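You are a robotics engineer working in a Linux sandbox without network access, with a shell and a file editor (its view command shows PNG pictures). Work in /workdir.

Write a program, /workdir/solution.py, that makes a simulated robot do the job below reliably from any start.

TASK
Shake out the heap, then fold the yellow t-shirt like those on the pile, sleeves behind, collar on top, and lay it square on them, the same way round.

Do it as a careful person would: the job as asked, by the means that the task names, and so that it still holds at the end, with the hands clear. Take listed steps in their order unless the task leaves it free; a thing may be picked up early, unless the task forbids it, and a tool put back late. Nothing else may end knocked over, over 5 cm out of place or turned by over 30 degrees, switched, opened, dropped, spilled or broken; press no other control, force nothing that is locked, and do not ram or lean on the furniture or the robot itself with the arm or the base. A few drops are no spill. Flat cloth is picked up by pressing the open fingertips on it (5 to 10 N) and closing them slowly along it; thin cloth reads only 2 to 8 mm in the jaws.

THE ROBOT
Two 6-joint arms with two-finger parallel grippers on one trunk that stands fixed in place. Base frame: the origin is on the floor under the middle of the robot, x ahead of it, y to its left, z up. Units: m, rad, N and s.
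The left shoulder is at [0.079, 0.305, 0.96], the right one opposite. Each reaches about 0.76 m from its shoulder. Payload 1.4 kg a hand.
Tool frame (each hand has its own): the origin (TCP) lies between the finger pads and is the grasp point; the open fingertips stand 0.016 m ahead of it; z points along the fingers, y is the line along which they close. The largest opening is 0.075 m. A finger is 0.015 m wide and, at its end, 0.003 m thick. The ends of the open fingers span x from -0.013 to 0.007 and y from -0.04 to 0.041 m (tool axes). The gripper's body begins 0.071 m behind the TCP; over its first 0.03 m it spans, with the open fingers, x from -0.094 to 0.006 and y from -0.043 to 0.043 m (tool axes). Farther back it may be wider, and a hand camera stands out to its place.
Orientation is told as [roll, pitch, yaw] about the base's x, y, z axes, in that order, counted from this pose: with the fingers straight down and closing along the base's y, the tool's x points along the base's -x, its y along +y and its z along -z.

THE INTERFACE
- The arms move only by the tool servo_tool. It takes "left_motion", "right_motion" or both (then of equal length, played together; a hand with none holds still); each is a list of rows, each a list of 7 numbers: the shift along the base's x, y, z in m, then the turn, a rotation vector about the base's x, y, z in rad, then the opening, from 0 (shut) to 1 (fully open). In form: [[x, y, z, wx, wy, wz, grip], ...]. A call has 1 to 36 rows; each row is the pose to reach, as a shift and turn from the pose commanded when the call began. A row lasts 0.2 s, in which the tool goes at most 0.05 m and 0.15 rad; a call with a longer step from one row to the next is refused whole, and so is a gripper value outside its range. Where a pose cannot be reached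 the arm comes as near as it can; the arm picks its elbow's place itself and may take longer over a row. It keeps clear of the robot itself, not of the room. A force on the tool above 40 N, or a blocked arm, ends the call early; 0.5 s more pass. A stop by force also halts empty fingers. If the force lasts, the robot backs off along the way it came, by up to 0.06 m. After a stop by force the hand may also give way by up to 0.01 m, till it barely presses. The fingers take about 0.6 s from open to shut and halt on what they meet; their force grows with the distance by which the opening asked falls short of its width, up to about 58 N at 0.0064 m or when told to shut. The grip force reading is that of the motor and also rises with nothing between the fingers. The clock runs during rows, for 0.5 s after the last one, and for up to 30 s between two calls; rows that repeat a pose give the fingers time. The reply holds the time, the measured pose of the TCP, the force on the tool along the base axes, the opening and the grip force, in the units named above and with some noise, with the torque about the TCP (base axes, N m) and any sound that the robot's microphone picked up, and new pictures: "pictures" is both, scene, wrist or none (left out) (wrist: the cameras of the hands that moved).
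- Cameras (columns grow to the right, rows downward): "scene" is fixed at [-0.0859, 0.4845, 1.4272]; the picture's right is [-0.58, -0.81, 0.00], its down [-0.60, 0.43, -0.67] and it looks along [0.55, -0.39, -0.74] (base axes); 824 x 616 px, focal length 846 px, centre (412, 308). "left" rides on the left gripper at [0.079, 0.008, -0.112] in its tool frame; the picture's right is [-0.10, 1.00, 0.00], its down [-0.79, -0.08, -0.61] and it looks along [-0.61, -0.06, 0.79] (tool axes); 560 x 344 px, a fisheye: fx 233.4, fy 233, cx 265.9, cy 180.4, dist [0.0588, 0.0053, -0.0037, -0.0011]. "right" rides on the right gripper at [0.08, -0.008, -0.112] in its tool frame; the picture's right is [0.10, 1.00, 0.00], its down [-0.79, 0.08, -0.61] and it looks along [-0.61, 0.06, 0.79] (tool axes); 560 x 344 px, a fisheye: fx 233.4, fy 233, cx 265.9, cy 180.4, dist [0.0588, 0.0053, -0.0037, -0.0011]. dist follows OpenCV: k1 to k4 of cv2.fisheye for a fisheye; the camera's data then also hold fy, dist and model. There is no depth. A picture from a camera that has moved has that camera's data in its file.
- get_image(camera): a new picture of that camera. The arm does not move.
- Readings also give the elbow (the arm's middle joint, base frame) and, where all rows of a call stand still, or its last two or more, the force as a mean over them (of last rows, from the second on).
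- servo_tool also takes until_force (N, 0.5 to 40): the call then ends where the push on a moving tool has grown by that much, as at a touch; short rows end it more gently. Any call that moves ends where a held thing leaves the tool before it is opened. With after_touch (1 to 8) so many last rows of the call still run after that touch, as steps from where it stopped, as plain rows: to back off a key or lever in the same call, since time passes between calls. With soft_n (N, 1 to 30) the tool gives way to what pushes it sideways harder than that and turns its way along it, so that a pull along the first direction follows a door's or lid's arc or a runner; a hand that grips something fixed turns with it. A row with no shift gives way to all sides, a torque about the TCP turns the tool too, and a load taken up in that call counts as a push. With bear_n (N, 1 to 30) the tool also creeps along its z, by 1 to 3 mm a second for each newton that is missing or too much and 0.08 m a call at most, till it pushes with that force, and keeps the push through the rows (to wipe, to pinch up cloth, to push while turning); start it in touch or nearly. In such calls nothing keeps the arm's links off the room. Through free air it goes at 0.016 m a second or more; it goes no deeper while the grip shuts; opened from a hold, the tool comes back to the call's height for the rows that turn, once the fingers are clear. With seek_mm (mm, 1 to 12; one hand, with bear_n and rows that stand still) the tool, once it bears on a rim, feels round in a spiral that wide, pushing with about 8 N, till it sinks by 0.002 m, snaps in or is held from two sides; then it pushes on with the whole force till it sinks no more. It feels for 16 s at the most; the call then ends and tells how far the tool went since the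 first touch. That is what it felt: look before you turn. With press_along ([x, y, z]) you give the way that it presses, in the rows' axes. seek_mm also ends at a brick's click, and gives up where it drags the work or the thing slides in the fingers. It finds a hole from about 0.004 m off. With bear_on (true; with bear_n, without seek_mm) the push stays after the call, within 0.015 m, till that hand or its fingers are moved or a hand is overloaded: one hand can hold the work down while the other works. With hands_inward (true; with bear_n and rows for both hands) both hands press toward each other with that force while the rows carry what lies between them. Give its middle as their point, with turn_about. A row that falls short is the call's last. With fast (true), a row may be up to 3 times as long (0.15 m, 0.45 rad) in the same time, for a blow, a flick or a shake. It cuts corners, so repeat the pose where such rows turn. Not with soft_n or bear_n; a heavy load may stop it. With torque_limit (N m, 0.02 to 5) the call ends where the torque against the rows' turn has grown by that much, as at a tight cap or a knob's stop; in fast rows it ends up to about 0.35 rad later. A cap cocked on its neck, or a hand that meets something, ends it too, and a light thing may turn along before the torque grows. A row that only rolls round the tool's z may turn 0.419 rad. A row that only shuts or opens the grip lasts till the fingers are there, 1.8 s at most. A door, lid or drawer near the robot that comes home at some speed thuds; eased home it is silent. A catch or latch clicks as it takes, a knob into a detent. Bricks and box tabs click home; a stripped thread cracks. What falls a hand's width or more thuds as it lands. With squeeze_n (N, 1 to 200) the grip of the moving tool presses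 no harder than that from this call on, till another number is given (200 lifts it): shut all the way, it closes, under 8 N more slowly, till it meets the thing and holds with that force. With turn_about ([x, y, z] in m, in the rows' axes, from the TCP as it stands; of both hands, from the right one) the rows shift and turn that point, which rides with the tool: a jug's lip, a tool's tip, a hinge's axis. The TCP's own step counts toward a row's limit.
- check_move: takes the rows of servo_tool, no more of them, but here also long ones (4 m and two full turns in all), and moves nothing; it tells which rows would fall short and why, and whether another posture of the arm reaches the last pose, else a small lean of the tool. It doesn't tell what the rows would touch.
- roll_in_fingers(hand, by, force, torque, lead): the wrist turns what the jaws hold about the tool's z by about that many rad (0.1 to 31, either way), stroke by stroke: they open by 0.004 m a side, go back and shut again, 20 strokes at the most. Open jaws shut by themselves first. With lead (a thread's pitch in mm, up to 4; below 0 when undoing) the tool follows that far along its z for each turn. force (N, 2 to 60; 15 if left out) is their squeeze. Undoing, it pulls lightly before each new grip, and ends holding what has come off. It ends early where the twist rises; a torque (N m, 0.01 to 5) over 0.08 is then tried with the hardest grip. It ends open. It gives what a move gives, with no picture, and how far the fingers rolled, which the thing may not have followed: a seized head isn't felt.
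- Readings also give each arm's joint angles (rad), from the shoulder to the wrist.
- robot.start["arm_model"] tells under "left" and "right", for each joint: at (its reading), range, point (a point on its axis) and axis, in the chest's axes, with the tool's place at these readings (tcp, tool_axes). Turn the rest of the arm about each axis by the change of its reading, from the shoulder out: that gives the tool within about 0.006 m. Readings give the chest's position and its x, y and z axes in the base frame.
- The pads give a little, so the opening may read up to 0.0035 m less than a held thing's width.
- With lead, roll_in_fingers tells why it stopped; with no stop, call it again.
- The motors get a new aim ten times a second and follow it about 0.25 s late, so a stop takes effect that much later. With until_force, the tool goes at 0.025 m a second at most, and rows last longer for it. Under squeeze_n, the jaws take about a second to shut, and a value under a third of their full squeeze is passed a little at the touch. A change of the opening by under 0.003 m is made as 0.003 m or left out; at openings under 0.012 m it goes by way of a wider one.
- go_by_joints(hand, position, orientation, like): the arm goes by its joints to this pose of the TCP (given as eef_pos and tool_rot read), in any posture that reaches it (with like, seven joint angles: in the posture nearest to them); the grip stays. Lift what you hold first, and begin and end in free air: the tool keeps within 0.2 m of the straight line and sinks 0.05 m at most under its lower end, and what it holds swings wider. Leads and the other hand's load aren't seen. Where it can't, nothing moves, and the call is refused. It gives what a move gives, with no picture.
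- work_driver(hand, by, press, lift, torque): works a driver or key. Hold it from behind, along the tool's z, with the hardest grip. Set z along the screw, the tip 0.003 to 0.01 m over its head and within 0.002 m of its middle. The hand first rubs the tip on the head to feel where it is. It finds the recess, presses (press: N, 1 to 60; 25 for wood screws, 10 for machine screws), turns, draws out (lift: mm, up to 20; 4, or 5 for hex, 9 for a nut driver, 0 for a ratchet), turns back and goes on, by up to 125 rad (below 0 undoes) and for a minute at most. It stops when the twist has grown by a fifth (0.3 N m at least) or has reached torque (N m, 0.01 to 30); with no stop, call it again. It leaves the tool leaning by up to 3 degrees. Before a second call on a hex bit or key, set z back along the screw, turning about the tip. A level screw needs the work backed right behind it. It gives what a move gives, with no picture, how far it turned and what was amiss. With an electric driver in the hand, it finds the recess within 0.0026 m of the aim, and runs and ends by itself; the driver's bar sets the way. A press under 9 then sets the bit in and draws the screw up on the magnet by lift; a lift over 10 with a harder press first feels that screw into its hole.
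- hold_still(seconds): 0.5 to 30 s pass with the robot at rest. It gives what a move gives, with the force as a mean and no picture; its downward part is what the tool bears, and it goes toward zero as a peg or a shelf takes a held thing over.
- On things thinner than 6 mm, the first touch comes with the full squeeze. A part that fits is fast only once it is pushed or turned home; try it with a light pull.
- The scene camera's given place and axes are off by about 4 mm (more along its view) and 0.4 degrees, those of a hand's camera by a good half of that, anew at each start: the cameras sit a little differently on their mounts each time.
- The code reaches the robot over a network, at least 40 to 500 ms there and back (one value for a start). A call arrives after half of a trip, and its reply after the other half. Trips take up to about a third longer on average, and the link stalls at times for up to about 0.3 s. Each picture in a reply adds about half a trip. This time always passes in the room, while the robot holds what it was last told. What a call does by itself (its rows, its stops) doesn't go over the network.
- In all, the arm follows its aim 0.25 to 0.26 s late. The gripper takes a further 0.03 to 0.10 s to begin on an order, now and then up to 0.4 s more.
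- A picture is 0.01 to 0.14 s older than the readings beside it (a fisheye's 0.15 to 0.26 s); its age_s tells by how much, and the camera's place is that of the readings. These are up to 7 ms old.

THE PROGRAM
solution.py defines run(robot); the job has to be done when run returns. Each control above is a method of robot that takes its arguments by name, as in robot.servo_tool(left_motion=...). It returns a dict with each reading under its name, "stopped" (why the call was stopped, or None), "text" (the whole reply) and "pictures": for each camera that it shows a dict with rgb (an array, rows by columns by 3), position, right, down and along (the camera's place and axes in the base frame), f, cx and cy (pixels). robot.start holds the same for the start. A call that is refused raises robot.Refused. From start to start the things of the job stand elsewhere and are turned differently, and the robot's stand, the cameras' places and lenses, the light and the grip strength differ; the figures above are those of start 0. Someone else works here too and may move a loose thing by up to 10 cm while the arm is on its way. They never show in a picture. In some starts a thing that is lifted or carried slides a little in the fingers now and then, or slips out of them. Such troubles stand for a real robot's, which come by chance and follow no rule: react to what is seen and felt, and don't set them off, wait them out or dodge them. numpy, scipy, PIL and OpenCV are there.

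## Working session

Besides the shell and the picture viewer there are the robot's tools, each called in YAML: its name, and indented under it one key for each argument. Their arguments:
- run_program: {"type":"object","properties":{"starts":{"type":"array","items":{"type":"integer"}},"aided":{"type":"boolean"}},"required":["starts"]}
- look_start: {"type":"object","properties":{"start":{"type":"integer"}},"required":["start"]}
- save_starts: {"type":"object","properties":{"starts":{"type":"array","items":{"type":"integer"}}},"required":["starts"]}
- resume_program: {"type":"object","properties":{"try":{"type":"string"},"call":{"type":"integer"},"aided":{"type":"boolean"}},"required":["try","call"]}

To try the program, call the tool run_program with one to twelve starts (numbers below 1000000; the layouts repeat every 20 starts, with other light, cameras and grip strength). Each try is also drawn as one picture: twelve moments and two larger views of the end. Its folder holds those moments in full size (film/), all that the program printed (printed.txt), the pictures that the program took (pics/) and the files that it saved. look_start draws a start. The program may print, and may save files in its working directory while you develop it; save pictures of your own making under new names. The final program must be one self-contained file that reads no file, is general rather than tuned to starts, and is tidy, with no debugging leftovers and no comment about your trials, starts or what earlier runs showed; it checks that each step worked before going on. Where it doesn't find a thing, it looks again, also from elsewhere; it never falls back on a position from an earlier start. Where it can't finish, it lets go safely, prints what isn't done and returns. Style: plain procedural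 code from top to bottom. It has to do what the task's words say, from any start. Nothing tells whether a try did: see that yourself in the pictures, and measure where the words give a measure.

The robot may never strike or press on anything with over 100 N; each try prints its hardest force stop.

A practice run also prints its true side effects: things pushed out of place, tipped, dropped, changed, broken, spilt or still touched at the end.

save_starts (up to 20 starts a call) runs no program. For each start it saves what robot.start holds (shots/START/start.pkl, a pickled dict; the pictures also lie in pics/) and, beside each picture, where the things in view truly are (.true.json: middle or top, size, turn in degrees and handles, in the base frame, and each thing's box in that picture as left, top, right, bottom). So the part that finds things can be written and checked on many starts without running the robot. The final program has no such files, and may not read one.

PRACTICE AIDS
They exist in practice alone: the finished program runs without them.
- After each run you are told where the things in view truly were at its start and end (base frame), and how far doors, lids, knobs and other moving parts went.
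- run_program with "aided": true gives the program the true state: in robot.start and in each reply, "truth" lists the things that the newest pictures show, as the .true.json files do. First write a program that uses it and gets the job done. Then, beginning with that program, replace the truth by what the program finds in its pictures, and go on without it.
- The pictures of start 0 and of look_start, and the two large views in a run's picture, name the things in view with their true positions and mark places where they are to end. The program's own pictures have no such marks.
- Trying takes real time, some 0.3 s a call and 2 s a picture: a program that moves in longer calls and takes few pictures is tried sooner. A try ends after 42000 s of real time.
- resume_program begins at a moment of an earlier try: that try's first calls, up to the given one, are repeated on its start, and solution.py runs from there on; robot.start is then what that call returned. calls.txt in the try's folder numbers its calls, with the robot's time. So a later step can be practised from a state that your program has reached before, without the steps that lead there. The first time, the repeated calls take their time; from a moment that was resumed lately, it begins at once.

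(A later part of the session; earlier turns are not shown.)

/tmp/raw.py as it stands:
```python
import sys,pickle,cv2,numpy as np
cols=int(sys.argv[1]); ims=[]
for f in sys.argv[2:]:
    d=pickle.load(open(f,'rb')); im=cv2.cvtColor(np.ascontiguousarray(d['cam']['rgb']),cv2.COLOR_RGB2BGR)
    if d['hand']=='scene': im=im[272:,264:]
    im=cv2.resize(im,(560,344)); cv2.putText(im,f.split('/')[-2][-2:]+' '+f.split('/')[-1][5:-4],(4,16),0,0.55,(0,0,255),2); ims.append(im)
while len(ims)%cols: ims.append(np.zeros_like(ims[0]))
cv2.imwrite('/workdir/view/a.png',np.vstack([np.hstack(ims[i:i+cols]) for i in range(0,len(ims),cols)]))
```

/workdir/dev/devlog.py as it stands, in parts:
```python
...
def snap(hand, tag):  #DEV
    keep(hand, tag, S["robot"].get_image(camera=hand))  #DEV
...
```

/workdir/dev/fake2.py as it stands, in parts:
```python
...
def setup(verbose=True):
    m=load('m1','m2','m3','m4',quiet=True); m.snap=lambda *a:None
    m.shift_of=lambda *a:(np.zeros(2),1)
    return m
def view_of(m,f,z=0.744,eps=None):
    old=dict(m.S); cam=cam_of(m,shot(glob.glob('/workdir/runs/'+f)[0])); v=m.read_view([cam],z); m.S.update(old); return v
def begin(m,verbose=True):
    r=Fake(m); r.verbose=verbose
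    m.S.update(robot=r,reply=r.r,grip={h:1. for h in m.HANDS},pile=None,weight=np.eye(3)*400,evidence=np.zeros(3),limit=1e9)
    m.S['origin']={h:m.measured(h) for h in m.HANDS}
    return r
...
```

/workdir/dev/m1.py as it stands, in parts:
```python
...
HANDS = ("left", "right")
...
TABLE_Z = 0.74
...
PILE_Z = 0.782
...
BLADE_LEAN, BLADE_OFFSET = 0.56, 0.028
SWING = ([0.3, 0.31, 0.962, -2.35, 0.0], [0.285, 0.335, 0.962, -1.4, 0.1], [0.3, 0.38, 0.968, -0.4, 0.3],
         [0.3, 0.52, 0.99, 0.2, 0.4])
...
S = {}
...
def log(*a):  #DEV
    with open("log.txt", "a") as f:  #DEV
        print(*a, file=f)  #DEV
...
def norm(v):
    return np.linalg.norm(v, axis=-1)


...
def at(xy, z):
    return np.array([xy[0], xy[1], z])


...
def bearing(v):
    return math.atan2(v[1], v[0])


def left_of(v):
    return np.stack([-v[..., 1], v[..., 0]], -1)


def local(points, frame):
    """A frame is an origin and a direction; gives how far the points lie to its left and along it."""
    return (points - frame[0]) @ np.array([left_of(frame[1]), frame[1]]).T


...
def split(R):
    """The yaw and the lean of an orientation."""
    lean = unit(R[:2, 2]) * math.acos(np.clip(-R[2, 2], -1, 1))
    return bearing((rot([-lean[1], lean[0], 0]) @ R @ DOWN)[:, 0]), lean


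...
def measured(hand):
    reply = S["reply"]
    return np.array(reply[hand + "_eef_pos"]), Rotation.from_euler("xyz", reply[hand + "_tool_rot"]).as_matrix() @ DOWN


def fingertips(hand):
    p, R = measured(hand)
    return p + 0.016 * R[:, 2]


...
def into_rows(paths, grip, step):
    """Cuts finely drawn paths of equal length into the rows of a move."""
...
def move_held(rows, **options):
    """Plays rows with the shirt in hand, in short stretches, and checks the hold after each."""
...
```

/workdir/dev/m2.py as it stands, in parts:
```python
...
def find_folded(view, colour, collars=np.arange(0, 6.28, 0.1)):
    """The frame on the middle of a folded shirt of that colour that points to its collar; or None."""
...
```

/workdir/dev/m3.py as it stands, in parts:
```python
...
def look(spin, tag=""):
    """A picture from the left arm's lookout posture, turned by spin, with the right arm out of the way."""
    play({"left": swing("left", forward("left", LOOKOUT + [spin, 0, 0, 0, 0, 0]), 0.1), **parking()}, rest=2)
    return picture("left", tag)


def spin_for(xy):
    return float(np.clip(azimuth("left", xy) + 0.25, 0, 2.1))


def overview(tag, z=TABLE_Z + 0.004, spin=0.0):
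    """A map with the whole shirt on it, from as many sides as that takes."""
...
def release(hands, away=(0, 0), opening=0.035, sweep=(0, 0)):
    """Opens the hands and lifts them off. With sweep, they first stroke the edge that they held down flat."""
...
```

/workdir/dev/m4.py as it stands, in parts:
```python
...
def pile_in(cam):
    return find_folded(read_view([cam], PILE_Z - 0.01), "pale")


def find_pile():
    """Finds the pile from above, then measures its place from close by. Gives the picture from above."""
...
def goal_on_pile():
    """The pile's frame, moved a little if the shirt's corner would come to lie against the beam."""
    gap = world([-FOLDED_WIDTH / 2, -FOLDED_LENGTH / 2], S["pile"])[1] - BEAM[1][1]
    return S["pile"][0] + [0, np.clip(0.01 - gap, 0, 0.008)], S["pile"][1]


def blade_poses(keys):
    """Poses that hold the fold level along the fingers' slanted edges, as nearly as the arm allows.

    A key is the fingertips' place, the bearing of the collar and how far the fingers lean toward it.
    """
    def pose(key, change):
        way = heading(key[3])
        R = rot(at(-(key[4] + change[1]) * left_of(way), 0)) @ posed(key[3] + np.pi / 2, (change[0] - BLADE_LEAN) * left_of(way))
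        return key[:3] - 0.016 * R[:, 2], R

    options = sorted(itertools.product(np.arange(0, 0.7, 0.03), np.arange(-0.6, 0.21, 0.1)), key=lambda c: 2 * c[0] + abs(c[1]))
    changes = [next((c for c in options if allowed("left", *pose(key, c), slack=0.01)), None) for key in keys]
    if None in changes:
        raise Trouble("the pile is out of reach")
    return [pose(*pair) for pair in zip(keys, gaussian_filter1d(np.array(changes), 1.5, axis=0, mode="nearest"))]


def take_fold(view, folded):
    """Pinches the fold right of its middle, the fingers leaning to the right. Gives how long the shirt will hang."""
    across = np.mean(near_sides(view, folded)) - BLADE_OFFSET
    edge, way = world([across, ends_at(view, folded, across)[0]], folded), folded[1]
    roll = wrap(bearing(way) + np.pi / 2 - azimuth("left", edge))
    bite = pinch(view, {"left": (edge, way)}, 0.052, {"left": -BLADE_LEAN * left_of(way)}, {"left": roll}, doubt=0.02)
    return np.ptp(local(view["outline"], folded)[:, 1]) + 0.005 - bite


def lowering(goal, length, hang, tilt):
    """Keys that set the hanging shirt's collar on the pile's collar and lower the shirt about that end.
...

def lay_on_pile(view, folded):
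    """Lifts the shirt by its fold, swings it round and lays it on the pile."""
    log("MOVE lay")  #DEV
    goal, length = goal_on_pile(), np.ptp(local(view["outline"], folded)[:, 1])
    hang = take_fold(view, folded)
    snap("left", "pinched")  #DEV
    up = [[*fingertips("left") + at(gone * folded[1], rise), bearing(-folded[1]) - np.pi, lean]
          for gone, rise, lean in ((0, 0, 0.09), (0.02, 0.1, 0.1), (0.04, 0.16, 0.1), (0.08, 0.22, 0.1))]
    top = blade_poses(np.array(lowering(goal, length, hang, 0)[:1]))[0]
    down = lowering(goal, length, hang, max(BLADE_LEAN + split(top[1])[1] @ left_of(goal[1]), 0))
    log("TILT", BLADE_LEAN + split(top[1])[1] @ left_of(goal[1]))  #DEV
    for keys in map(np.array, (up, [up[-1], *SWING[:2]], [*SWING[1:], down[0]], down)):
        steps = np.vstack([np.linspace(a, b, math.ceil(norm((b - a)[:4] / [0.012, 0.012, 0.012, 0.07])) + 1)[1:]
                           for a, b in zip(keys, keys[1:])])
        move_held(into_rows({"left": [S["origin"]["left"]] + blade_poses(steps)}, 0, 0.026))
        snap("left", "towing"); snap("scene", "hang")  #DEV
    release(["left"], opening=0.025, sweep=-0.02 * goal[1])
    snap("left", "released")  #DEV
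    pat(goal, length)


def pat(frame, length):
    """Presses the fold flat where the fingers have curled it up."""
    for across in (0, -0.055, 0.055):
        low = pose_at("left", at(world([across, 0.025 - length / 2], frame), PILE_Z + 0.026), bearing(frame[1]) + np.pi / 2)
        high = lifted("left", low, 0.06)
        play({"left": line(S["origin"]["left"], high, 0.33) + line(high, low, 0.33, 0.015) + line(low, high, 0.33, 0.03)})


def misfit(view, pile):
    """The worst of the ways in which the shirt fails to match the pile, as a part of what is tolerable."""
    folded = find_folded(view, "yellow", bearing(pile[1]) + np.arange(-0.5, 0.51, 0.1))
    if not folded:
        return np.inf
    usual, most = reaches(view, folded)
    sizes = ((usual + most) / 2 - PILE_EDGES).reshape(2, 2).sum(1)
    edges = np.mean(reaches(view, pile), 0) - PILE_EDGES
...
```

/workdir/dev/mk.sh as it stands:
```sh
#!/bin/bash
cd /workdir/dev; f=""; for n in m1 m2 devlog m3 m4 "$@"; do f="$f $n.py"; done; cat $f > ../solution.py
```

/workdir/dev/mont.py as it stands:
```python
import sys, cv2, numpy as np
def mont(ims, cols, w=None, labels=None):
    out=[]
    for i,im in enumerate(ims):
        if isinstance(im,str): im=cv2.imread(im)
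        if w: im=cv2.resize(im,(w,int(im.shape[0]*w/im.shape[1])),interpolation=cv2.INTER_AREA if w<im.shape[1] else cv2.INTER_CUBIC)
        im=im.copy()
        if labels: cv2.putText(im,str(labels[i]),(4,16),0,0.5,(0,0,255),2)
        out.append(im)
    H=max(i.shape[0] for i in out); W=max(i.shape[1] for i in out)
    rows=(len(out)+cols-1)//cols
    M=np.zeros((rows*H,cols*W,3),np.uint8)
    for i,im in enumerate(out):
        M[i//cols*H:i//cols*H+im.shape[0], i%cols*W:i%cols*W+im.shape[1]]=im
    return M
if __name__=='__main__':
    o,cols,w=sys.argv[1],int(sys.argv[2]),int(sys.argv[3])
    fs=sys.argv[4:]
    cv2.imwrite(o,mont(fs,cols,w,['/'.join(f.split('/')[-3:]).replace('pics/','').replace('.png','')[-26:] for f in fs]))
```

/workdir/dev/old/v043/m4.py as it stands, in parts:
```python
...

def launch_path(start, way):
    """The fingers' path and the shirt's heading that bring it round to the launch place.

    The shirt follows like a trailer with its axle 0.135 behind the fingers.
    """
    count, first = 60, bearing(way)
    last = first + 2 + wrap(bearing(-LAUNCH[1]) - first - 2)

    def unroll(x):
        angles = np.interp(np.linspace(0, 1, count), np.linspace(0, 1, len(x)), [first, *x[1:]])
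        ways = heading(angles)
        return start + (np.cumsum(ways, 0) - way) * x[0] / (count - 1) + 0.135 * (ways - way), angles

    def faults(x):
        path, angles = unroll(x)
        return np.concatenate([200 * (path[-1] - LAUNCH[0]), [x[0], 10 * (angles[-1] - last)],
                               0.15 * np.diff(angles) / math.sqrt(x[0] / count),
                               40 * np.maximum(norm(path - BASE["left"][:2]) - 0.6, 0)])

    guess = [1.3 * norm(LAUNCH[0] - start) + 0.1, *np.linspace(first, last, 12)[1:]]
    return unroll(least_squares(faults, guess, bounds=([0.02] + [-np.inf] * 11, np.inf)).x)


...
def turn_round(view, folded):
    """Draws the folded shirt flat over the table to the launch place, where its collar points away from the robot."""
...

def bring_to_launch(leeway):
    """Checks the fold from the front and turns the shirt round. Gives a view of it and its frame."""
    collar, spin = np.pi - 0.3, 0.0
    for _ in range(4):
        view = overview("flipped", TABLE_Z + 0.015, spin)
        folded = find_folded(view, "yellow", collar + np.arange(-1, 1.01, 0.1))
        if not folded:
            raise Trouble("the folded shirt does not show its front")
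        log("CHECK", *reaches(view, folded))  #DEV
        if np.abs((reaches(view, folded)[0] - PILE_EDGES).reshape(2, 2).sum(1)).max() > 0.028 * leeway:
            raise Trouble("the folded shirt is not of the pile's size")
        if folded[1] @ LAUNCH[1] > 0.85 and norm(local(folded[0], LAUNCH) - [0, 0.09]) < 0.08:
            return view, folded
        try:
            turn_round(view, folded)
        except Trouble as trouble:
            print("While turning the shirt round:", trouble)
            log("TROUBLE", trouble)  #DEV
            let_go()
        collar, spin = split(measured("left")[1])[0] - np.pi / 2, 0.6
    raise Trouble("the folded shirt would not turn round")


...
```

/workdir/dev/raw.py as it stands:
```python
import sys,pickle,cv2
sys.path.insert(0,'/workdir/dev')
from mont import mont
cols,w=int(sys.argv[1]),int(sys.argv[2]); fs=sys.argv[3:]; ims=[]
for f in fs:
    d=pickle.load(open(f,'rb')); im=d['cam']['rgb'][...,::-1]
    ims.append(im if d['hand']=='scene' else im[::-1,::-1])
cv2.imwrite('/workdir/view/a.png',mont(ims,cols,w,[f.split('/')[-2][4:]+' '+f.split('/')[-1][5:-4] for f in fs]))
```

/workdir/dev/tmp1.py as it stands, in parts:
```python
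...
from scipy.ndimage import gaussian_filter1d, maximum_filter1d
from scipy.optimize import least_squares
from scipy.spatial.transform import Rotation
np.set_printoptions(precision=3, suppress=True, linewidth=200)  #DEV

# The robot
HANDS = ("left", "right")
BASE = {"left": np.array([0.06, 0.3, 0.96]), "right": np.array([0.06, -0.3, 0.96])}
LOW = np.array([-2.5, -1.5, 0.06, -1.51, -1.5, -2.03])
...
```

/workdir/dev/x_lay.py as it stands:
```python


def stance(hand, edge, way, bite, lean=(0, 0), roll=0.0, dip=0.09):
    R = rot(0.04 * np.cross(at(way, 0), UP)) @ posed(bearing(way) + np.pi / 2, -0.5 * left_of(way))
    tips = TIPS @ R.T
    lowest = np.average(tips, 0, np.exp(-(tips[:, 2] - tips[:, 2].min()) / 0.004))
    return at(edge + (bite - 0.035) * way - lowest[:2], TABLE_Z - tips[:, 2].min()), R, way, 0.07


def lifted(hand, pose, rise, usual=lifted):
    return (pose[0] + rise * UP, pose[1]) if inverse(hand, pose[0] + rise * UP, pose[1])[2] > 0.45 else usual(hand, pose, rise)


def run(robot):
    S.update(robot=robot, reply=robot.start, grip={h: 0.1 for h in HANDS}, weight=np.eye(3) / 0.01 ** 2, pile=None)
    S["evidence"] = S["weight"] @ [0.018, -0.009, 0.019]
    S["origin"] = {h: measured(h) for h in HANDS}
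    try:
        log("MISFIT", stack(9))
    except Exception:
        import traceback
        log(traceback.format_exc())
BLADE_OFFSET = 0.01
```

resume_program:
  try: "028_start40"
  call: 129
  aided: true

```text
start 40: the program ran to its end; ended at 354 s after 39 calls; force stops 0; side effects: none; picture: runs/046_start40/film.png
truly, at the start (base frame, m): yellow t-shirt middle [0.317, 0.342, 0.767], its own corners (two of the hem, then the upper outer ends) [[0.336, 0.289, 0.742], [0.386, 0.355, 0.742], [0.398, 0.397, 0.741], [0.277, 0.26, 0.741]], the middle of its top edge [0.285, 0.442, 0.749], 20% lying open; folded white t-shirt middle [0.078, 0.584, 0.771], turned -43.0 degrees; folded blue t-shirt middle [0.082, 0.595, 0.75], turned -46.0 degrees
truly, at the end (base frame, m): yellow t-shirt middle [0.116, 0.617, 0.797], its own corners (two of the hem, then the upper outer ends) [[0.204, 0.642, 0.749], [0.165, 0.579, 0.783], [0.182, 0.605, 0.786], [0.133, 0.764, 0.742]], the middle of its top edge [0.176, 0.672, 0.819], 27% lying open
```

```bash
cd /workdir; python3 /tmp/raw.py 3 runs/046_start40/shot_00[56789]* runs/046_start40/shot_01[025]*  runs/039_start40/shot_00[5789]*; grep "SNAP.*left\|FINAL\|PINCH\|shift" runs/046_start40/log.txt | cut -c1-180 | tail -10; grep "^  t=" runs/046_start40/log.txt | cut -c1-170 | sed -n 6,14p
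```

```text
PINCH left (array([0.55 , 0.236]), array([-0.994, -0.113])) (-1.4673510585453498, array([-0.093,  0.493])) r 0.478 opening 0.070
shift left [-0.002  0.002] agree 0.97
SNAP 5 pinched left [[0.353, 0.151, 0.753], [0.393, 0.31, 0.742], [0.41, 0.263, 0.749], [0.41, 0.194, 0.745]] [0.335, 0.21, 0.742] 0.29 0.777
SNAP 6 towing left [[0.426, 0.196, 0.745], [0.448, 0.277, 0.768], [0.426, 0.251, 0.822], [0.377, 0.103, 0.743]] [0.352, 0.234, 0.786] 0.15 0.994
SNAP 8 towing left [[0.344, 0.37, 0.744], [0.268, 0.386, 0.742], [0.283, 0.373, 0.784], [0.348, 0.249, 0.741]] [0.312, 0.293, 0.765] 0.14 0.98
SNAP 10 towing left [[0.201, 0.641, 0.742], [0.168, 0.584, 0.783], [0.192, 0.627, 0.789], [0.133, 0.766, 0.741]] [0.228, 0.705, 0.794] 0.14 0.998
SNAP 12 towing left [[0.206, 0.646, 0.752], [0.165, 0.579, 0.783], [0.182, 0.605, 0.788], [0.134, 0.764, 0.742]] [0.171, 0.669, 0.823] 0.26 0.834
SNAP 14 released left [[0.204, 0.642, 0.749], [0.165, 0.579, 0.783], [0.182, 0.605, 0.786], [0.134, 0.764, 0.742]] [0.175, 0.672, 0.819] 0.27 0.832
SNAP 15 flipped left [[0.204, 0.642, 0.749], [0.165, 0.579, 0.783], [0.182, 0.605, 0.786], [0.133, 0.764, 0.742]] [0.176, 0.672, 0.819] 0.27 0.832
FINAL sizes [0.012 0.   ] edges [-0.008  0.003  0.042 -0.038] out [0.01  0.015 0.01  0.019] turn -0.06 print -0.014
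  t=313.5 (15s) left to [0.533 0.237 0.82 ] y-1.5 [0.1 0.5] err [-0.    -0.003  0.004] [-0.005  0.007 -0.   ] F [-0.8, 0.5, 1.4] open 0.0704   
  t=314.7 (3s) left to [0.531 0.239 0.758] y-1.5 [-0.1  0.5] err [0.001 0.    0.041] [ 0.012 -0.041 -0.017] F [-0.6, -0.3, 1.4] open 0.0704  ['row 2 (row 2: joint 4 at it
  t=315.7 (6s) left to [0.531 0.239 0.752] y-1.5 [-0.1  0.5] err [-0.001  0.     0.037] [ 0.012 -0.035 -0.019] F [10.0, -4.6, -2.2] open 0.0704   
  t=316.5 (11s) left to [0.531 0.239 0.746] y-1.5 [-0.1  0.5] err [-0.001  0.001  0.04 ] [ 0.01  -0.039 -0.016] F [3.7, -1.9, 0.6] open 0.0704   
  t=317.3 (11s) left to [0.531 0.239 0.74 ] y-1.5 [-0.1  0.5] err [-0.     0.001  0.041] [ 0.01  -0.041 -0.015] F [0.0, -0.5, 1.4] open 0.0704   
  t=318.1 (10s) left to [0.531 0.239 0.735] y-1.5 [-0.1  0.5] err [-0.    0.    0.04] [ 0.01  -0.039 -0.016] F [-9.1, 3.7, 2.8] open 0.0704   
  t=319.7 (27s) left to [0.497 0.235 0.735] y-1.5 [-0.1  0.5] err [-0.001  0.002  0.038] [ 0.011 -0.044 -0.018] F [8.8, -3.3, 0.3] open 0.0035   
  t=321.6 (28s) left to [0.472 0.233 0.883] y-1.4 [-0.   0.6] err [-0.    -0.001  0.034] [-0.001 -0.021 -0.016] F [-3.0, 2.2, -2.9] open 0.0035   
  t=323.4 (25s) left to [0.413 0.226 0.992] y-1.4 [0.2 0.6] err [-0.001 -0.002  0.   ] [-0.006  0.002  0.002] F [7.4, -5.7, 0.7] open 0.0035   
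```

View /workdir/view/a.png

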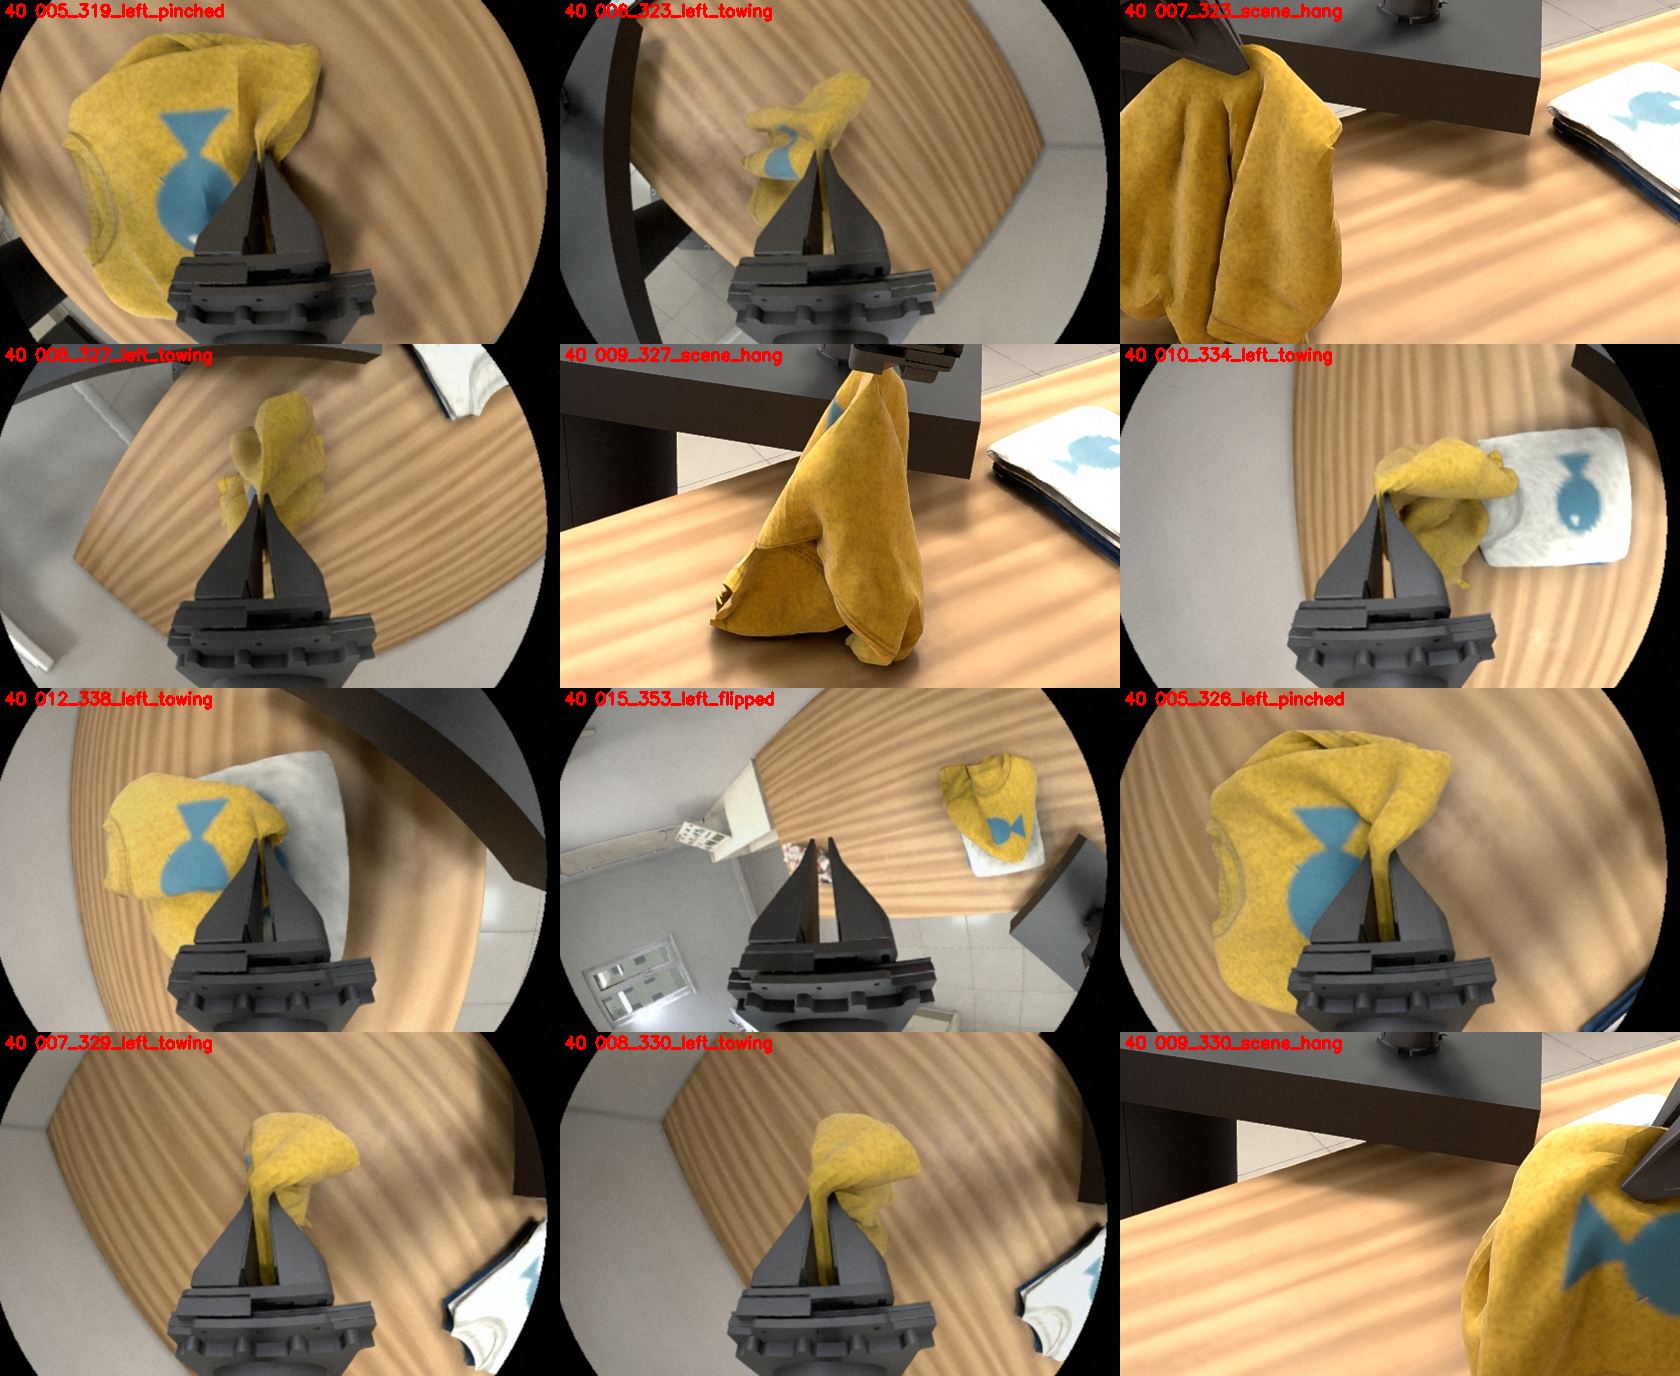

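```bash
cd /workdir; python3 - <<'EOF'
s=open('dev/old/v043/m4.py').read()
a=s.index('def launch_path'); b=s.index('def blade_poses')
old=s[a:b].replace('take_fold','take_old')
print(old)
x='''

from scipy.optimize import least_squares
LAUNCH = (np.array([0.35, 0.46]), np.array([1.0, 0.0]))
BLADE_OFFSET = 0.022

'''+old[:old.index('def bring_to_launch')]+'''
def lay_on_pile(view, folded):
    goal, length = goal_on_pile(), np.ptp(local(view["outline"], folded)[:, 1])
    hang = take_fold(view, folded)
    snap("left", "pinched")
    up = [[*fingertips("left") + at(gone * folded[1], rise), bearing(folded[1]), lean]
          for gone, rise, lean in ((0, 0, 0.09), (0.02, 0.1, 0.1), (0.04, 0.16, 0.1), (0.08, 0.22, 0.1))]
    top = blade_poses(np.array(lowering(goal, length, hang, 0)[:1]))[0]
    down = lowering(goal, length, hang, max(BLADE_LEAN + split(top[1])[1] @ left_of(goal[1]), 0))
    far = [0.38, 0.23, 0.962, -3.42, 0.1]
    for keys in map(np.array, (up, [up[-1], *SWING[2::-1], far], [far, *SWING[:2]], [*SWING[1:], down[0]], down)):
        steps = np.vstack([np.linspace(a, b, math.ceil(norm((b - a)[:4] / [0.012, 0.012, 0.012, 0.07])) + 1)[1:]
                           for a, b in zip(keys, keys[1:])])
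        move_held(into_rows({"left": [S["origin"]["left"]] + blade_poses(steps)}, 0, 0.026))
        snap("left", "towing"); snap("scene", "hang")
    release(["left"], opening=0.025, sweep=-0.02 * goal[1])
    snap("left", "released")
    pat(goal, length)


def run(robot):
    S.update(robot=robot, reply=robot.start, grip={h: 0.1 for h in HANDS}, weight=np.eye(3) / 0.01 ** 2, pile=None)
    S["evidence"] = S["weight"] @ [0.018, -0.009, 0.019]
    S["origin"] = {h: measured(h) for h in HANDS}
    try:
        view = overview("flipped", TABLE_Z + 0.015)
        turn_round(view, find_folded(view, "yellow"))
        above = find_pile()
        view = overview("flipped", TABLE_Z + 0.015, 0.6)
        lay_on_pile(view, find_folded(view, "yellow"))
        pile = pile_in(above)
        log("MISFIT", misfit(overview("flipped", PILE_Z + 0.015, spin_for(pile[0])), pile))
    except Exception:
        import traceback
        log(traceback.format_exc())
'''
open('dev/x_lay.py','w').write(x)
EOF
dev/mk.sh x_lay; cat > /tmp/t62.py <<'EOF'
import sys,time; sys.path.insert(0,'/workdir/dev')
from fake2 import *
m=setup(); exec(open('/workdir/dev/x_lay.py').read(),m.__dict__); r=begin(m,False)
v=view_of(m,'044_start40/shot_001_298_left_flipped.pkl',0.755); fr=m.find_folded(v,'yellow')
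m.look(0); m.log=print; m.turn_round(v,fr)
v=view_of(m,'040_start40/shot_005_329_left_flipped.pkl',0.755); fr=m.find_folded(v,'yellow')
m.S['pile']=(np.array([0.075,0.579]),np.array([0.684,0.729])); m.look(0.6)
m.lay_on_pile(v,fr)
EOF
python3 /tmp/t62.py | cut -c1-90
```

```text
def launch_path(start, way):
    """The fingers' path and the shirt's heading that bring it round to the launch place.

    The shirt follows like a trailer with its axle 0.135 behind the fingers.
    """
    count, first = 60, bearing(way)
    last = first + 2 + wrap(bearing(-LAUNCH[1]) - first - 2)

    def unroll(x):
        angles = np.interp(np.linspace(0, 1, count), np.linspace(0, 1, len(x)), [first, *x[1:]])
        ways = heading(angles)
        return start + (np.cumsum(ways, 0) - way) * x[0] / (count - 1) + 0.135 * (ways - way), angles

    def faults(x):
        path, angles = unroll(x)
        return np.concatenate([200 * (path[-1] - LAUNCH[0]), [x[0], 10 * (angles[-1] - last)],
                               0.15 * np.diff(angles) / math.sqrt(x[0] / count),
                               40 * np.maximum(norm(path - BASE["left"][:2]) - 0.6, 0)])

    guess = [1.3 * norm(LAUNCH[0] - start) + 0.1, *np.linspace(first, last, 12)[1:]]
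    return unroll(least_squares(faults, guess, bounds=([0.02] + [-np.inf] * 11, np.inf)).x)


def take_old(view, folded, offset, bite, lean):
    """Pinches the fold so far to the right of its middle, the fingers leaning to the right."""
    across = np.mean(near_sides(view, folded)) - offset
    edge, way = world([across, ends_at(view, folded, across)[0]], folded), folded[1]
    roll = wrap(bearing(way) + np.pi / 2 - azimuth("left", edge))
    return pinch(view, {"left": (edge, way)}, bite, {"left": -lean * left_of(way)}, {"left": roll}, doubt=0.02)


def turn_round(view, folded):
    """Draws the folded shirt flat over the table to the launch place, where its collar points away from the robot."""
    log("MOVE tow")  #DEV
    take_old(view, folded, 0, 0.03, -0.2)
    carry({"left": ([], lifted("left", measured("left"), 0.022))}, 0.012)
    path, angles = launch_path(fingertips("left")[:2], -folded[1])
    poses, extra = [S["origin"]["left"]], np.zeros(2)
    yaws = split(poses[0][1])[0] + angles - angles[0]
    for xy, yaw, lean in list(zip(path, yaws, -0.3 * left_of(heading(angles))))[1:]:
        p, R = pose_at("left", at(xy, TABLE_Z + 0.038), yaw, lean + 0.7 * extra)
        poses.append((p - 0.016 * (UP + R[:, 2]), R))
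        extra = split(R)[1] - lean
    move_held(into_rows({"left": poses}, 0, 0.035), rest=1)
    release(["left"], opening=0.025, sweep=-0.025 * LAUNCH[1])


Traceback (most recent call last):
  File "<stdin>", line 11, in <module>
ValueError: substring not found
Traceback (most recent call last):
  File "/tmp/t62.py", line 5, in <module>
    m.look(0); m.log=print; m.turn_round(v,fr)
                            ^^^^^^^^^^^^
AttributeError: module 'm' has no attribute 'turn_round'
```

```bash
cd /workdir; sed -n '/^def bring_to_launch/,/^def stack/p' dev/old/v043/m4.py; python3 - <<'EOF'
s=open('dev/old/v043/m4.py').read()
a=s.index('def launch_path'); b=s.index('def blade_poses')
old=s[a:b].replace('take_fold','take_old')
x='''

from scipy.optimize import least_squares
LAUNCH = (np.array([0.35, 0.46]), np.array([1.0, 0.0]))
BLADE_OFFSET = 0.022

'''+old+'''
def lay_on_pile(view, folded):
    goal, length = goal_on_pile(), np.ptp(local(view["outline"], folded)[:, 1])
    hang = take_fold(view, folded)
    snap("left", "pinched")
    up = [[*fingertips("left") + at(gone * folded[1], rise), bearing(folded[1]), lean]
          for gone, rise, lean in ((0, 0, 0.09), (0.02, 0.1, 0.1), (0.04, 0.16, 0.1), (0.08, 0.22, 0.1))]
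    top = blade_poses(np.array(lowering(goal, length, hang, 0)[:1]))[0]
    down = lowering(goal, length, hang, max(BLADE_LEAN + split(top[1])[1] @ left_of(goal[1]), 0))
    far = [0.38, 0.23, 0.962, -3.42, 0.1]
    for keys in map(np.array, (up, [up[-1], *SWING[2::-1], far], [far, *SWING[:2]], [*SWING[1:], down[0]], down)):
        steps = np.vstack([np.linspace(a, b, math.ceil(norm((b - a)[:4] / [0.012, 0.012, 0.012, 0.07])) + 1)[1:]
                           for a, b in zip(keys, keys[1:])])
        move_held(into_rows({"left": [S["origin"]["left"]] + blade_poses(steps)}, 0, 0.026))
        snap("left", "towing"); snap("scene", "hang")
    release(["left"], opening=0.025, sweep=-0.02 * goal[1])
    snap("left", "released")
    pat(goal, length)


def run(robot):
    S.update(robot=robot, reply=robot.start, grip={h: 0.1 for h in HANDS}, weight=np.eye(3) / 0.01 ** 2, pile=None)
    S["evidence"] = S["weight"] @ [0.018, -0.009, 0.019]
    S["origin"] = {h: measured(h) for h in HANDS}
    try:
        view = overview("flipped", TABLE_Z + 0.015)
        turn_round(view, find_folded(view, "yellow"))
        above = find_pile()
        view = overview("flipped", TABLE_Z + 0.015, 0.6)
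        lay_on_pile(view, find_folded(view, "yellow"))
        pile = pile_in(above)
        log("MISFIT", misfit(overview("flipped", PILE_Z + 0.015, spin_for(pile[0])), pile))
    except Exception:
        import traceback
        log(traceback.format_exc())
'''
open('dev/x_lay.py','w').write(x)
EOF
dev/mk.sh x_lay; python3 /tmp/t62.py | cut -c1-90
```

```text
def bring_to_launch(leeway):
    """Checks the fold from the front and turns the shirt round. Gives a view of it and its frame."""
    collar, spin = np.pi - 0.3, 0.0
    for _ in range(4):
        view = overview("flipped", TABLE_Z + 0.015, spin)
        folded = find_folded(view, "yellow", collar + np.arange(-1, 1.01, 0.1))
        if not folded:
            raise Trouble("the folded shirt does not show its front")
        log("CHECK", *reaches(view, folded))  #DEV
        if np.abs((reaches(view, folded)[0] - PILE_EDGES).reshape(2, 2).sum(1)).max() > 0.028 * leeway:
            raise Trouble("the folded shirt is not of the pile's size")
        if folded[1] @ LAUNCH[1] > 0.85 and norm(local(folded[0], LAUNCH) - [0, 0.09]) < 0.08:
            return view, folded
        try:
            turn_round(view, folded)
        except Trouble as trouble:
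            print("While turning the shirt round:", trouble)
            log("TROUBLE", trouble)  #DEV
            let_go()
        collar, spin = split(measured("left")[1])[0] - np.pi / 2, 0.6
    raise Trouble("the folded shirt would not turn round")


def stack(leeway):
MOVE tow
PINCH left (array([0.551, 0.226]), array([-0.993, -0.115])) (-1.4465309928589976, array([-
  t=9.8 (0s) left to [0.546 0.227 0.817] y-1.4 [-0.1 -0.2] err [0. 0. 0.] [-0.  0. -0.] F 
shift left [0. 0.] agree 1.00
eps [ 0.004  0.    -0.002]
  t=11.5 (0s) left to [0.546 0.227 0.753] y-1.4 [-0.1 -0.2] err [0. 0. 0.] [-0.  0.  0.] F
  t=13.2 (0s) left to [0.522 0.224 0.753] y-1.4 [-0.1 -0.2] err [0. 0. 0.] [-0.  0.  0.] F
  t=14.3 (0s) left to [0.522 0.224 0.775] y-1.4 [-0.1 -0.2] err [0. 0. 0.] [ 0.  0. -0.] F
  t=17.0 (0s) left to [0.642 0.391 0.776] y-0.7 [ 0.5 -0.2] err [0. 0. 0.] [-0.  0.  0.] F
  t=19.9 (0s) left to [0.532 0.522 0.777] y0.4 [0.3 0.1] err [0. 0. 0.] [-0.  0.  0.] F [0
  t=22.8 (0s) left to [0.35  0.455 0.777] y1.6 [0.  0.3] err [0. 0. 0.] [ 0.  0. -0.] F [0
  t=25.3 (0s) left to [0.325 0.444 0.898] y1.6 [0.  0.3] err [0. 0. 0.] [ 0. -0. -0.] F [0
FOLDED yellow (array([0.436, 0.461]), array([0.999, 0.035])) score 0.77 print [-0.001 -0.0
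  t=28.2 (0s) left to [0.4   0.417 1.251] y2.3 [0.7 0.3] err [0. 0. 0.] [-0. -0.  0.] F [0
  t=28.2 (0s) right to [ 0.38 -0.23  0.98] y0.3 [0. 0.] err [0. 0. 0.] [ 0.  0. -0.] F [0,
PINCH left (array([0.328, 0.437]), array([0.999, 0.035])) (1.5798069866766626, array([ 0.1
  t=31.3 (0s) left to [0.343 0.437 0.82 ] y1.6 [ 0.1 -0.6] err [0. 0. 0.] [ 0.  0. -0.] F 
shift left [0. 0.] agree 1.00
eps [ 0.003 -0.002  0.001]
  t=32.8 (0s) left to [0.343 0.437 0.76 ] y1.6 [ 0.1 -0.6] err [0. 0. 0.] [-0.  0.  0.] F 
  t=34.5 (0s) left to [0.378 0.438 0.76 ] y1.6 [ 0.1 -0.6] err [0. 0. 0.] [-0.  0.  0.] F 
  t=37.2 (0s) left to [0.455 0.441 0.979] y1.5 [ 0.3 -0.6] err [0. 0. 0.] [-0. -0.  0.] F 
  t=39.9 (0s) left to [0.294 0.365 0.98 ] y0.7 [-0.1 -0.3] err [0. 0. 0.] [ 0. -0.  0.] F 
  t=42.8 (0s) left to [0.3   0.31  0.977] y-0.6 [-0.2  0.3] err [0. 0. 0.] [ 0. -0. -0.] F
  t=45.7 (0s) left to [0.379 0.222 0.976] y-1.9 [0.1 0.6] err [0. 0. 0.] [ 0.  0. -0.] F [
  t=48.0 (0s) left to [0.305 0.299 0.976] y-0.8 [-0.1  0.5] err [0. 0. 0.] [-0. -0.  0.] F
  t=50.5 (0s) left to [0.288 0.337 0.978] y0.2 [-0.2 -0.1] err [0. 0. 0.] [-0.  0. -0.] F 
  t=53.2 (0s) left to [0.295 0.452 0.991] y1.3 [ 0.3 -0.6] err [0. 0. 0.] [-0.  0. -0.] F 
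  t=56.1 (0s) left to [0.168 0.658 1.003] y2.2 [ 0.7 -0.1] err [0. 0. 0.] [-0.  0.  0.] F 
  t=58.0 (0s) left to [0.091 0.575 0.924] y2.3 [ 0.7 -0.1] err [0. 0. 0.] [ 0. -0. -0.] F 
  t=59.9 (0s) left to [0.039 0.52  0.822] y2.3 [ 0.7 -0.1] err [0. 0. 0.] [-0.  0.  0.] F 
  t=62.6 (0s) left to [-0.006  0.511  0.947] y2.3 [ 0.6 -0.1] err [0. 0. 0.] [-0. -0.  0.]
  t=65.9 (0s) left to [0.014 0.522 0.868] y2.4 [0. 0.] err [0. 0. 0.] [ 0.  0. -0.] F [0, 
  t=68.6 (0s) left to [0.054 0.484 0.868] y2.4 [0. 0.] err [0. 0. 0.] [-0. -0. -0.] F [0, 
  t=71.5 (0s) left to [-0.026  0.559  0.868] y2.4 [0. 0.] err [0. 0. 0.] [0. 0. 0.] F [0, 
```

resume_program:
  try: "028_start40"
  call: 129
  aided: true

```text
start 40: the program ran to its end; ended at 379 s after 49 calls; force stops 0; side effects: none; picture: runs/047_start40/film.png
truly, at the start (base frame, m): yellow t-shirt middle [0.317, 0.342, 0.767], its own corners (two of the hem, then the upper outer ends) [[0.336, 0.289, 0.742], [0.386, 0.355, 0.742], [0.398, 0.397, 0.741], [0.277, 0.26, 0.741]], the middle of its top edge [0.285, 0.442, 0.749], 20% lying open; folded white t-shirt middle [0.078, 0.584, 0.771], turned -43.0 degrees; folded blue t-shirt middle [0.082, 0.595, 0.75], turned -46.0 degrees
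truly, at the end (base frame, m): yellow t-shirt middle [0.085, 0.599, 0.793], its own corners (two of the hem, then the upper outer ends) [[0.168, 0.675, 0.776], [0.184, 0.621, 0.783], [0.125, 0.596, 0.788], [0.056, 0.738, 0.741]], the middle of its top edge [0.177, 0.631, 0.825], 32% lying open
```

```bash
cd /workdir; python3 /tmp/raw.py 3 $(ls runs/047_start40/shot_* | tail -14 | grep -v "released\|016_\|018_"); grep "SNAP.*left\|FINAL\|PINCH\|shift" runs/047_start40/log.txt | cut -c1-180 | tail -12; grep "^  t=" runs/047_start40/log.txt | cut -c1-170 | sed -n 17,30p
```

```text
SNAP 5 flipped left [[0.531, 0.516, 0.754], [0.478, 0.369, 0.742], [0.46, 0.415, 0.745], [0.47, 0.48, 0.745]] [0.54, 0.455, 0.743] 0.31 0.775
PINCH left (array([0.328, 0.437]), array([0.999, 0.044])) (1.5885336329366344, array([ 0.105, -0.557])) r 0.314 opening 0.070
shift left [ 0.004 -0.   ] agree 0.97
SNAP 7 pinched left [[0.541, 0.513, 0.753], [0.483, 0.365, 0.742], [0.467, 0.414, 0.745], [0.478, 0.479, 0.745]] [0.545, 0.452, 0.743] 0.27 0.79
SNAP 8 towing left [[0.487, 0.5, 0.78], [0.453, 0.391, 0.79], [0.459, 0.437, 0.867], [0.476, 0.481, 0.85]] [0.51, 0.456, 0.804] 0.12 1.006
SNAP 10 towing left [[0.409, 0.156, 0.742], [0.408, 0.267, 0.776], [0.385, 0.229, 0.851], [0.327, 0.108, 0.761]] [0.331, 0.235, 0.791] 0.13 0.995
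SNAP 12 towing left [[0.354, 0.405, 0.765], [0.291, 0.366, 0.774], [0.308, 0.346, 0.856], [0.421, 0.365, 0.791]] [0.345, 0.308, 0.803] 0.13 1.009
SNAP 14 towing left [[0.17, 0.667, 0.77], [0.183, 0.63, 0.797], [0.176, 0.661, 0.878], [0.09, 0.775, 0.771]] [0.218, 0.71, 0.825] 0.14 1.017
SNAP 16 towing left [[0.168, 0.675, 0.778], [0.185, 0.621, 0.784], [0.124, 0.596, 0.789], [0.056, 0.739, 0.741]] [0.172, 0.631, 0.829] 0.3 0.835
SNAP 18 released left [[0.168, 0.675, 0.776], [0.184, 0.621, 0.783], [0.125, 0.597, 0.788], [0.056, 0.738, 0.741]] [0.176, 0.631, 0.825] 0.31 0.832
SNAP 19 flipped left [[0.168, 0.675, 0.776], [0.184, 0.621, 0.783], [0.125, 0.596, 0.788], [0.056, 0.738, 0.741]] [0.177, 0.631, 0.825] 0.32 0.832
FINAL sizes [0.038 0.026] edges [ 0.027  0.018  0.021 -0.009] out [0.009 0.019 0.012 0.007] turn 0.21 print -0.002
  t=336.4 (14s) left to [0.347 0.436 0.76 ] y1.6 [ 0.1 -0.6] err [ 0.001 -0.002  0.002] [-0.004 -0.007 -0.004] F [-0.5, 1.5, 5.3] open 0.0697   
  t=338.0 (32s) left to [0.382 0.438 0.76 ] y1.6 [ 0.1 -0.6] err [ 0.    -0.005  0.003] [-0.026  0.     0.002] F [-3.0, -1.3, 3.7] open 0.0067   
  t=340.8 (44s) left to [0.46  0.436 0.982] y1.5 [ 0.3 -0.6] err [ 0.002  0.002 -0.003] [ 0.001 -0.002 -0.007] F [-7.9, -6.8, -3.5] open 0.006   
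  t=343.8 (42s) left to [0.295 0.366 0.98 ] y0.7 [-0.1 -0.4] err [ 0.002 -0.004 -0.   ] [-0.012  0.009  0.012] F [0.3, -0.2, -2.8] open 0.0057   
  t=347.1 (51s) left to [0.3   0.31  0.977] y-0.6 [-0.2  0.3] err [-0.    -0.001  0.001] [-0.018 -0.011 -0.002] F [-0.6, 0.8, 0.4] open 0.0039   
  t=349.9 (59s) left to [0.379 0.222 0.976] y-1.9 [0.1 0.6] err [-0.002  0.001 -0.002] [-0.001 -0.009  0.004] F [-4.4, 4.2, -2.2] open 0.0039   
  t=352.4 (47s) left to [0.305 0.299 0.976] y-0.8 [-0.1  0.5] err [0.002 0.002 0.002] [ 0.011  0.021 -0.027] F [5.8, -2.5, 0.0] open 0.0039   
  t=354.8 (49s) left to [0.288 0.337 0.978] y0.2 [-0.2 -0.1] err [-0.001  0.002 -0.001] [ 0.004 -0.006  0.001] F [0.0, -0.5, -0.7] open 0.0039   
  t=357.7 (52s) left to [0.295 0.452 0.991] y1.3 [ 0.3 -0.6] err [-0.003 -0.002 -0.002] [ 0.01   0.006 -0.003] F [-2.4, -5.6, -3.2] open 0.0039   
  t=360.5 (46s) left to [0.168 0.659 1.   ] y2.2 [ 0.7 -0.1] err [0. 0. 0.] [ 0.008 -0.006  0.002] F [1.1, -8.1, -3.5] open 0.0039   
  t=362.5 (34s) left to [0.092 0.578 0.923] y2.3 [ 0.7 -0.1] err [0.003 0.    0.003] [-0.006 -0.016  0.011] F [-0.9, 4.1, 0.1] open 0.0039   
  t=364.3 (36s) left to [0.04  0.523 0.821] y2.3 [ 0.7 -0.1] err [ 0.002  0.    -0.001] [-0.    -0.007  0.001] F [0.9, 0.6, 1.6] open 0.0039   
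  t=367.2 (36s) left to [-0.003  0.515  0.946] y2.3 [ 0.6 -0.1] err [-0.002  0.003 -0.   ] [-0.008  0.009  0.006] F [-0.4, 1.0, -3.2] open 0.0248   
  t=370.5 (25s) left to [0.015 0.525 0.868] y2.4 [0. 0.] err [ 0.    -0.003  0.   ] [-0.003 -0.004  0.003] F [1.3, 0.8, -2.7] open 0.0248   
```

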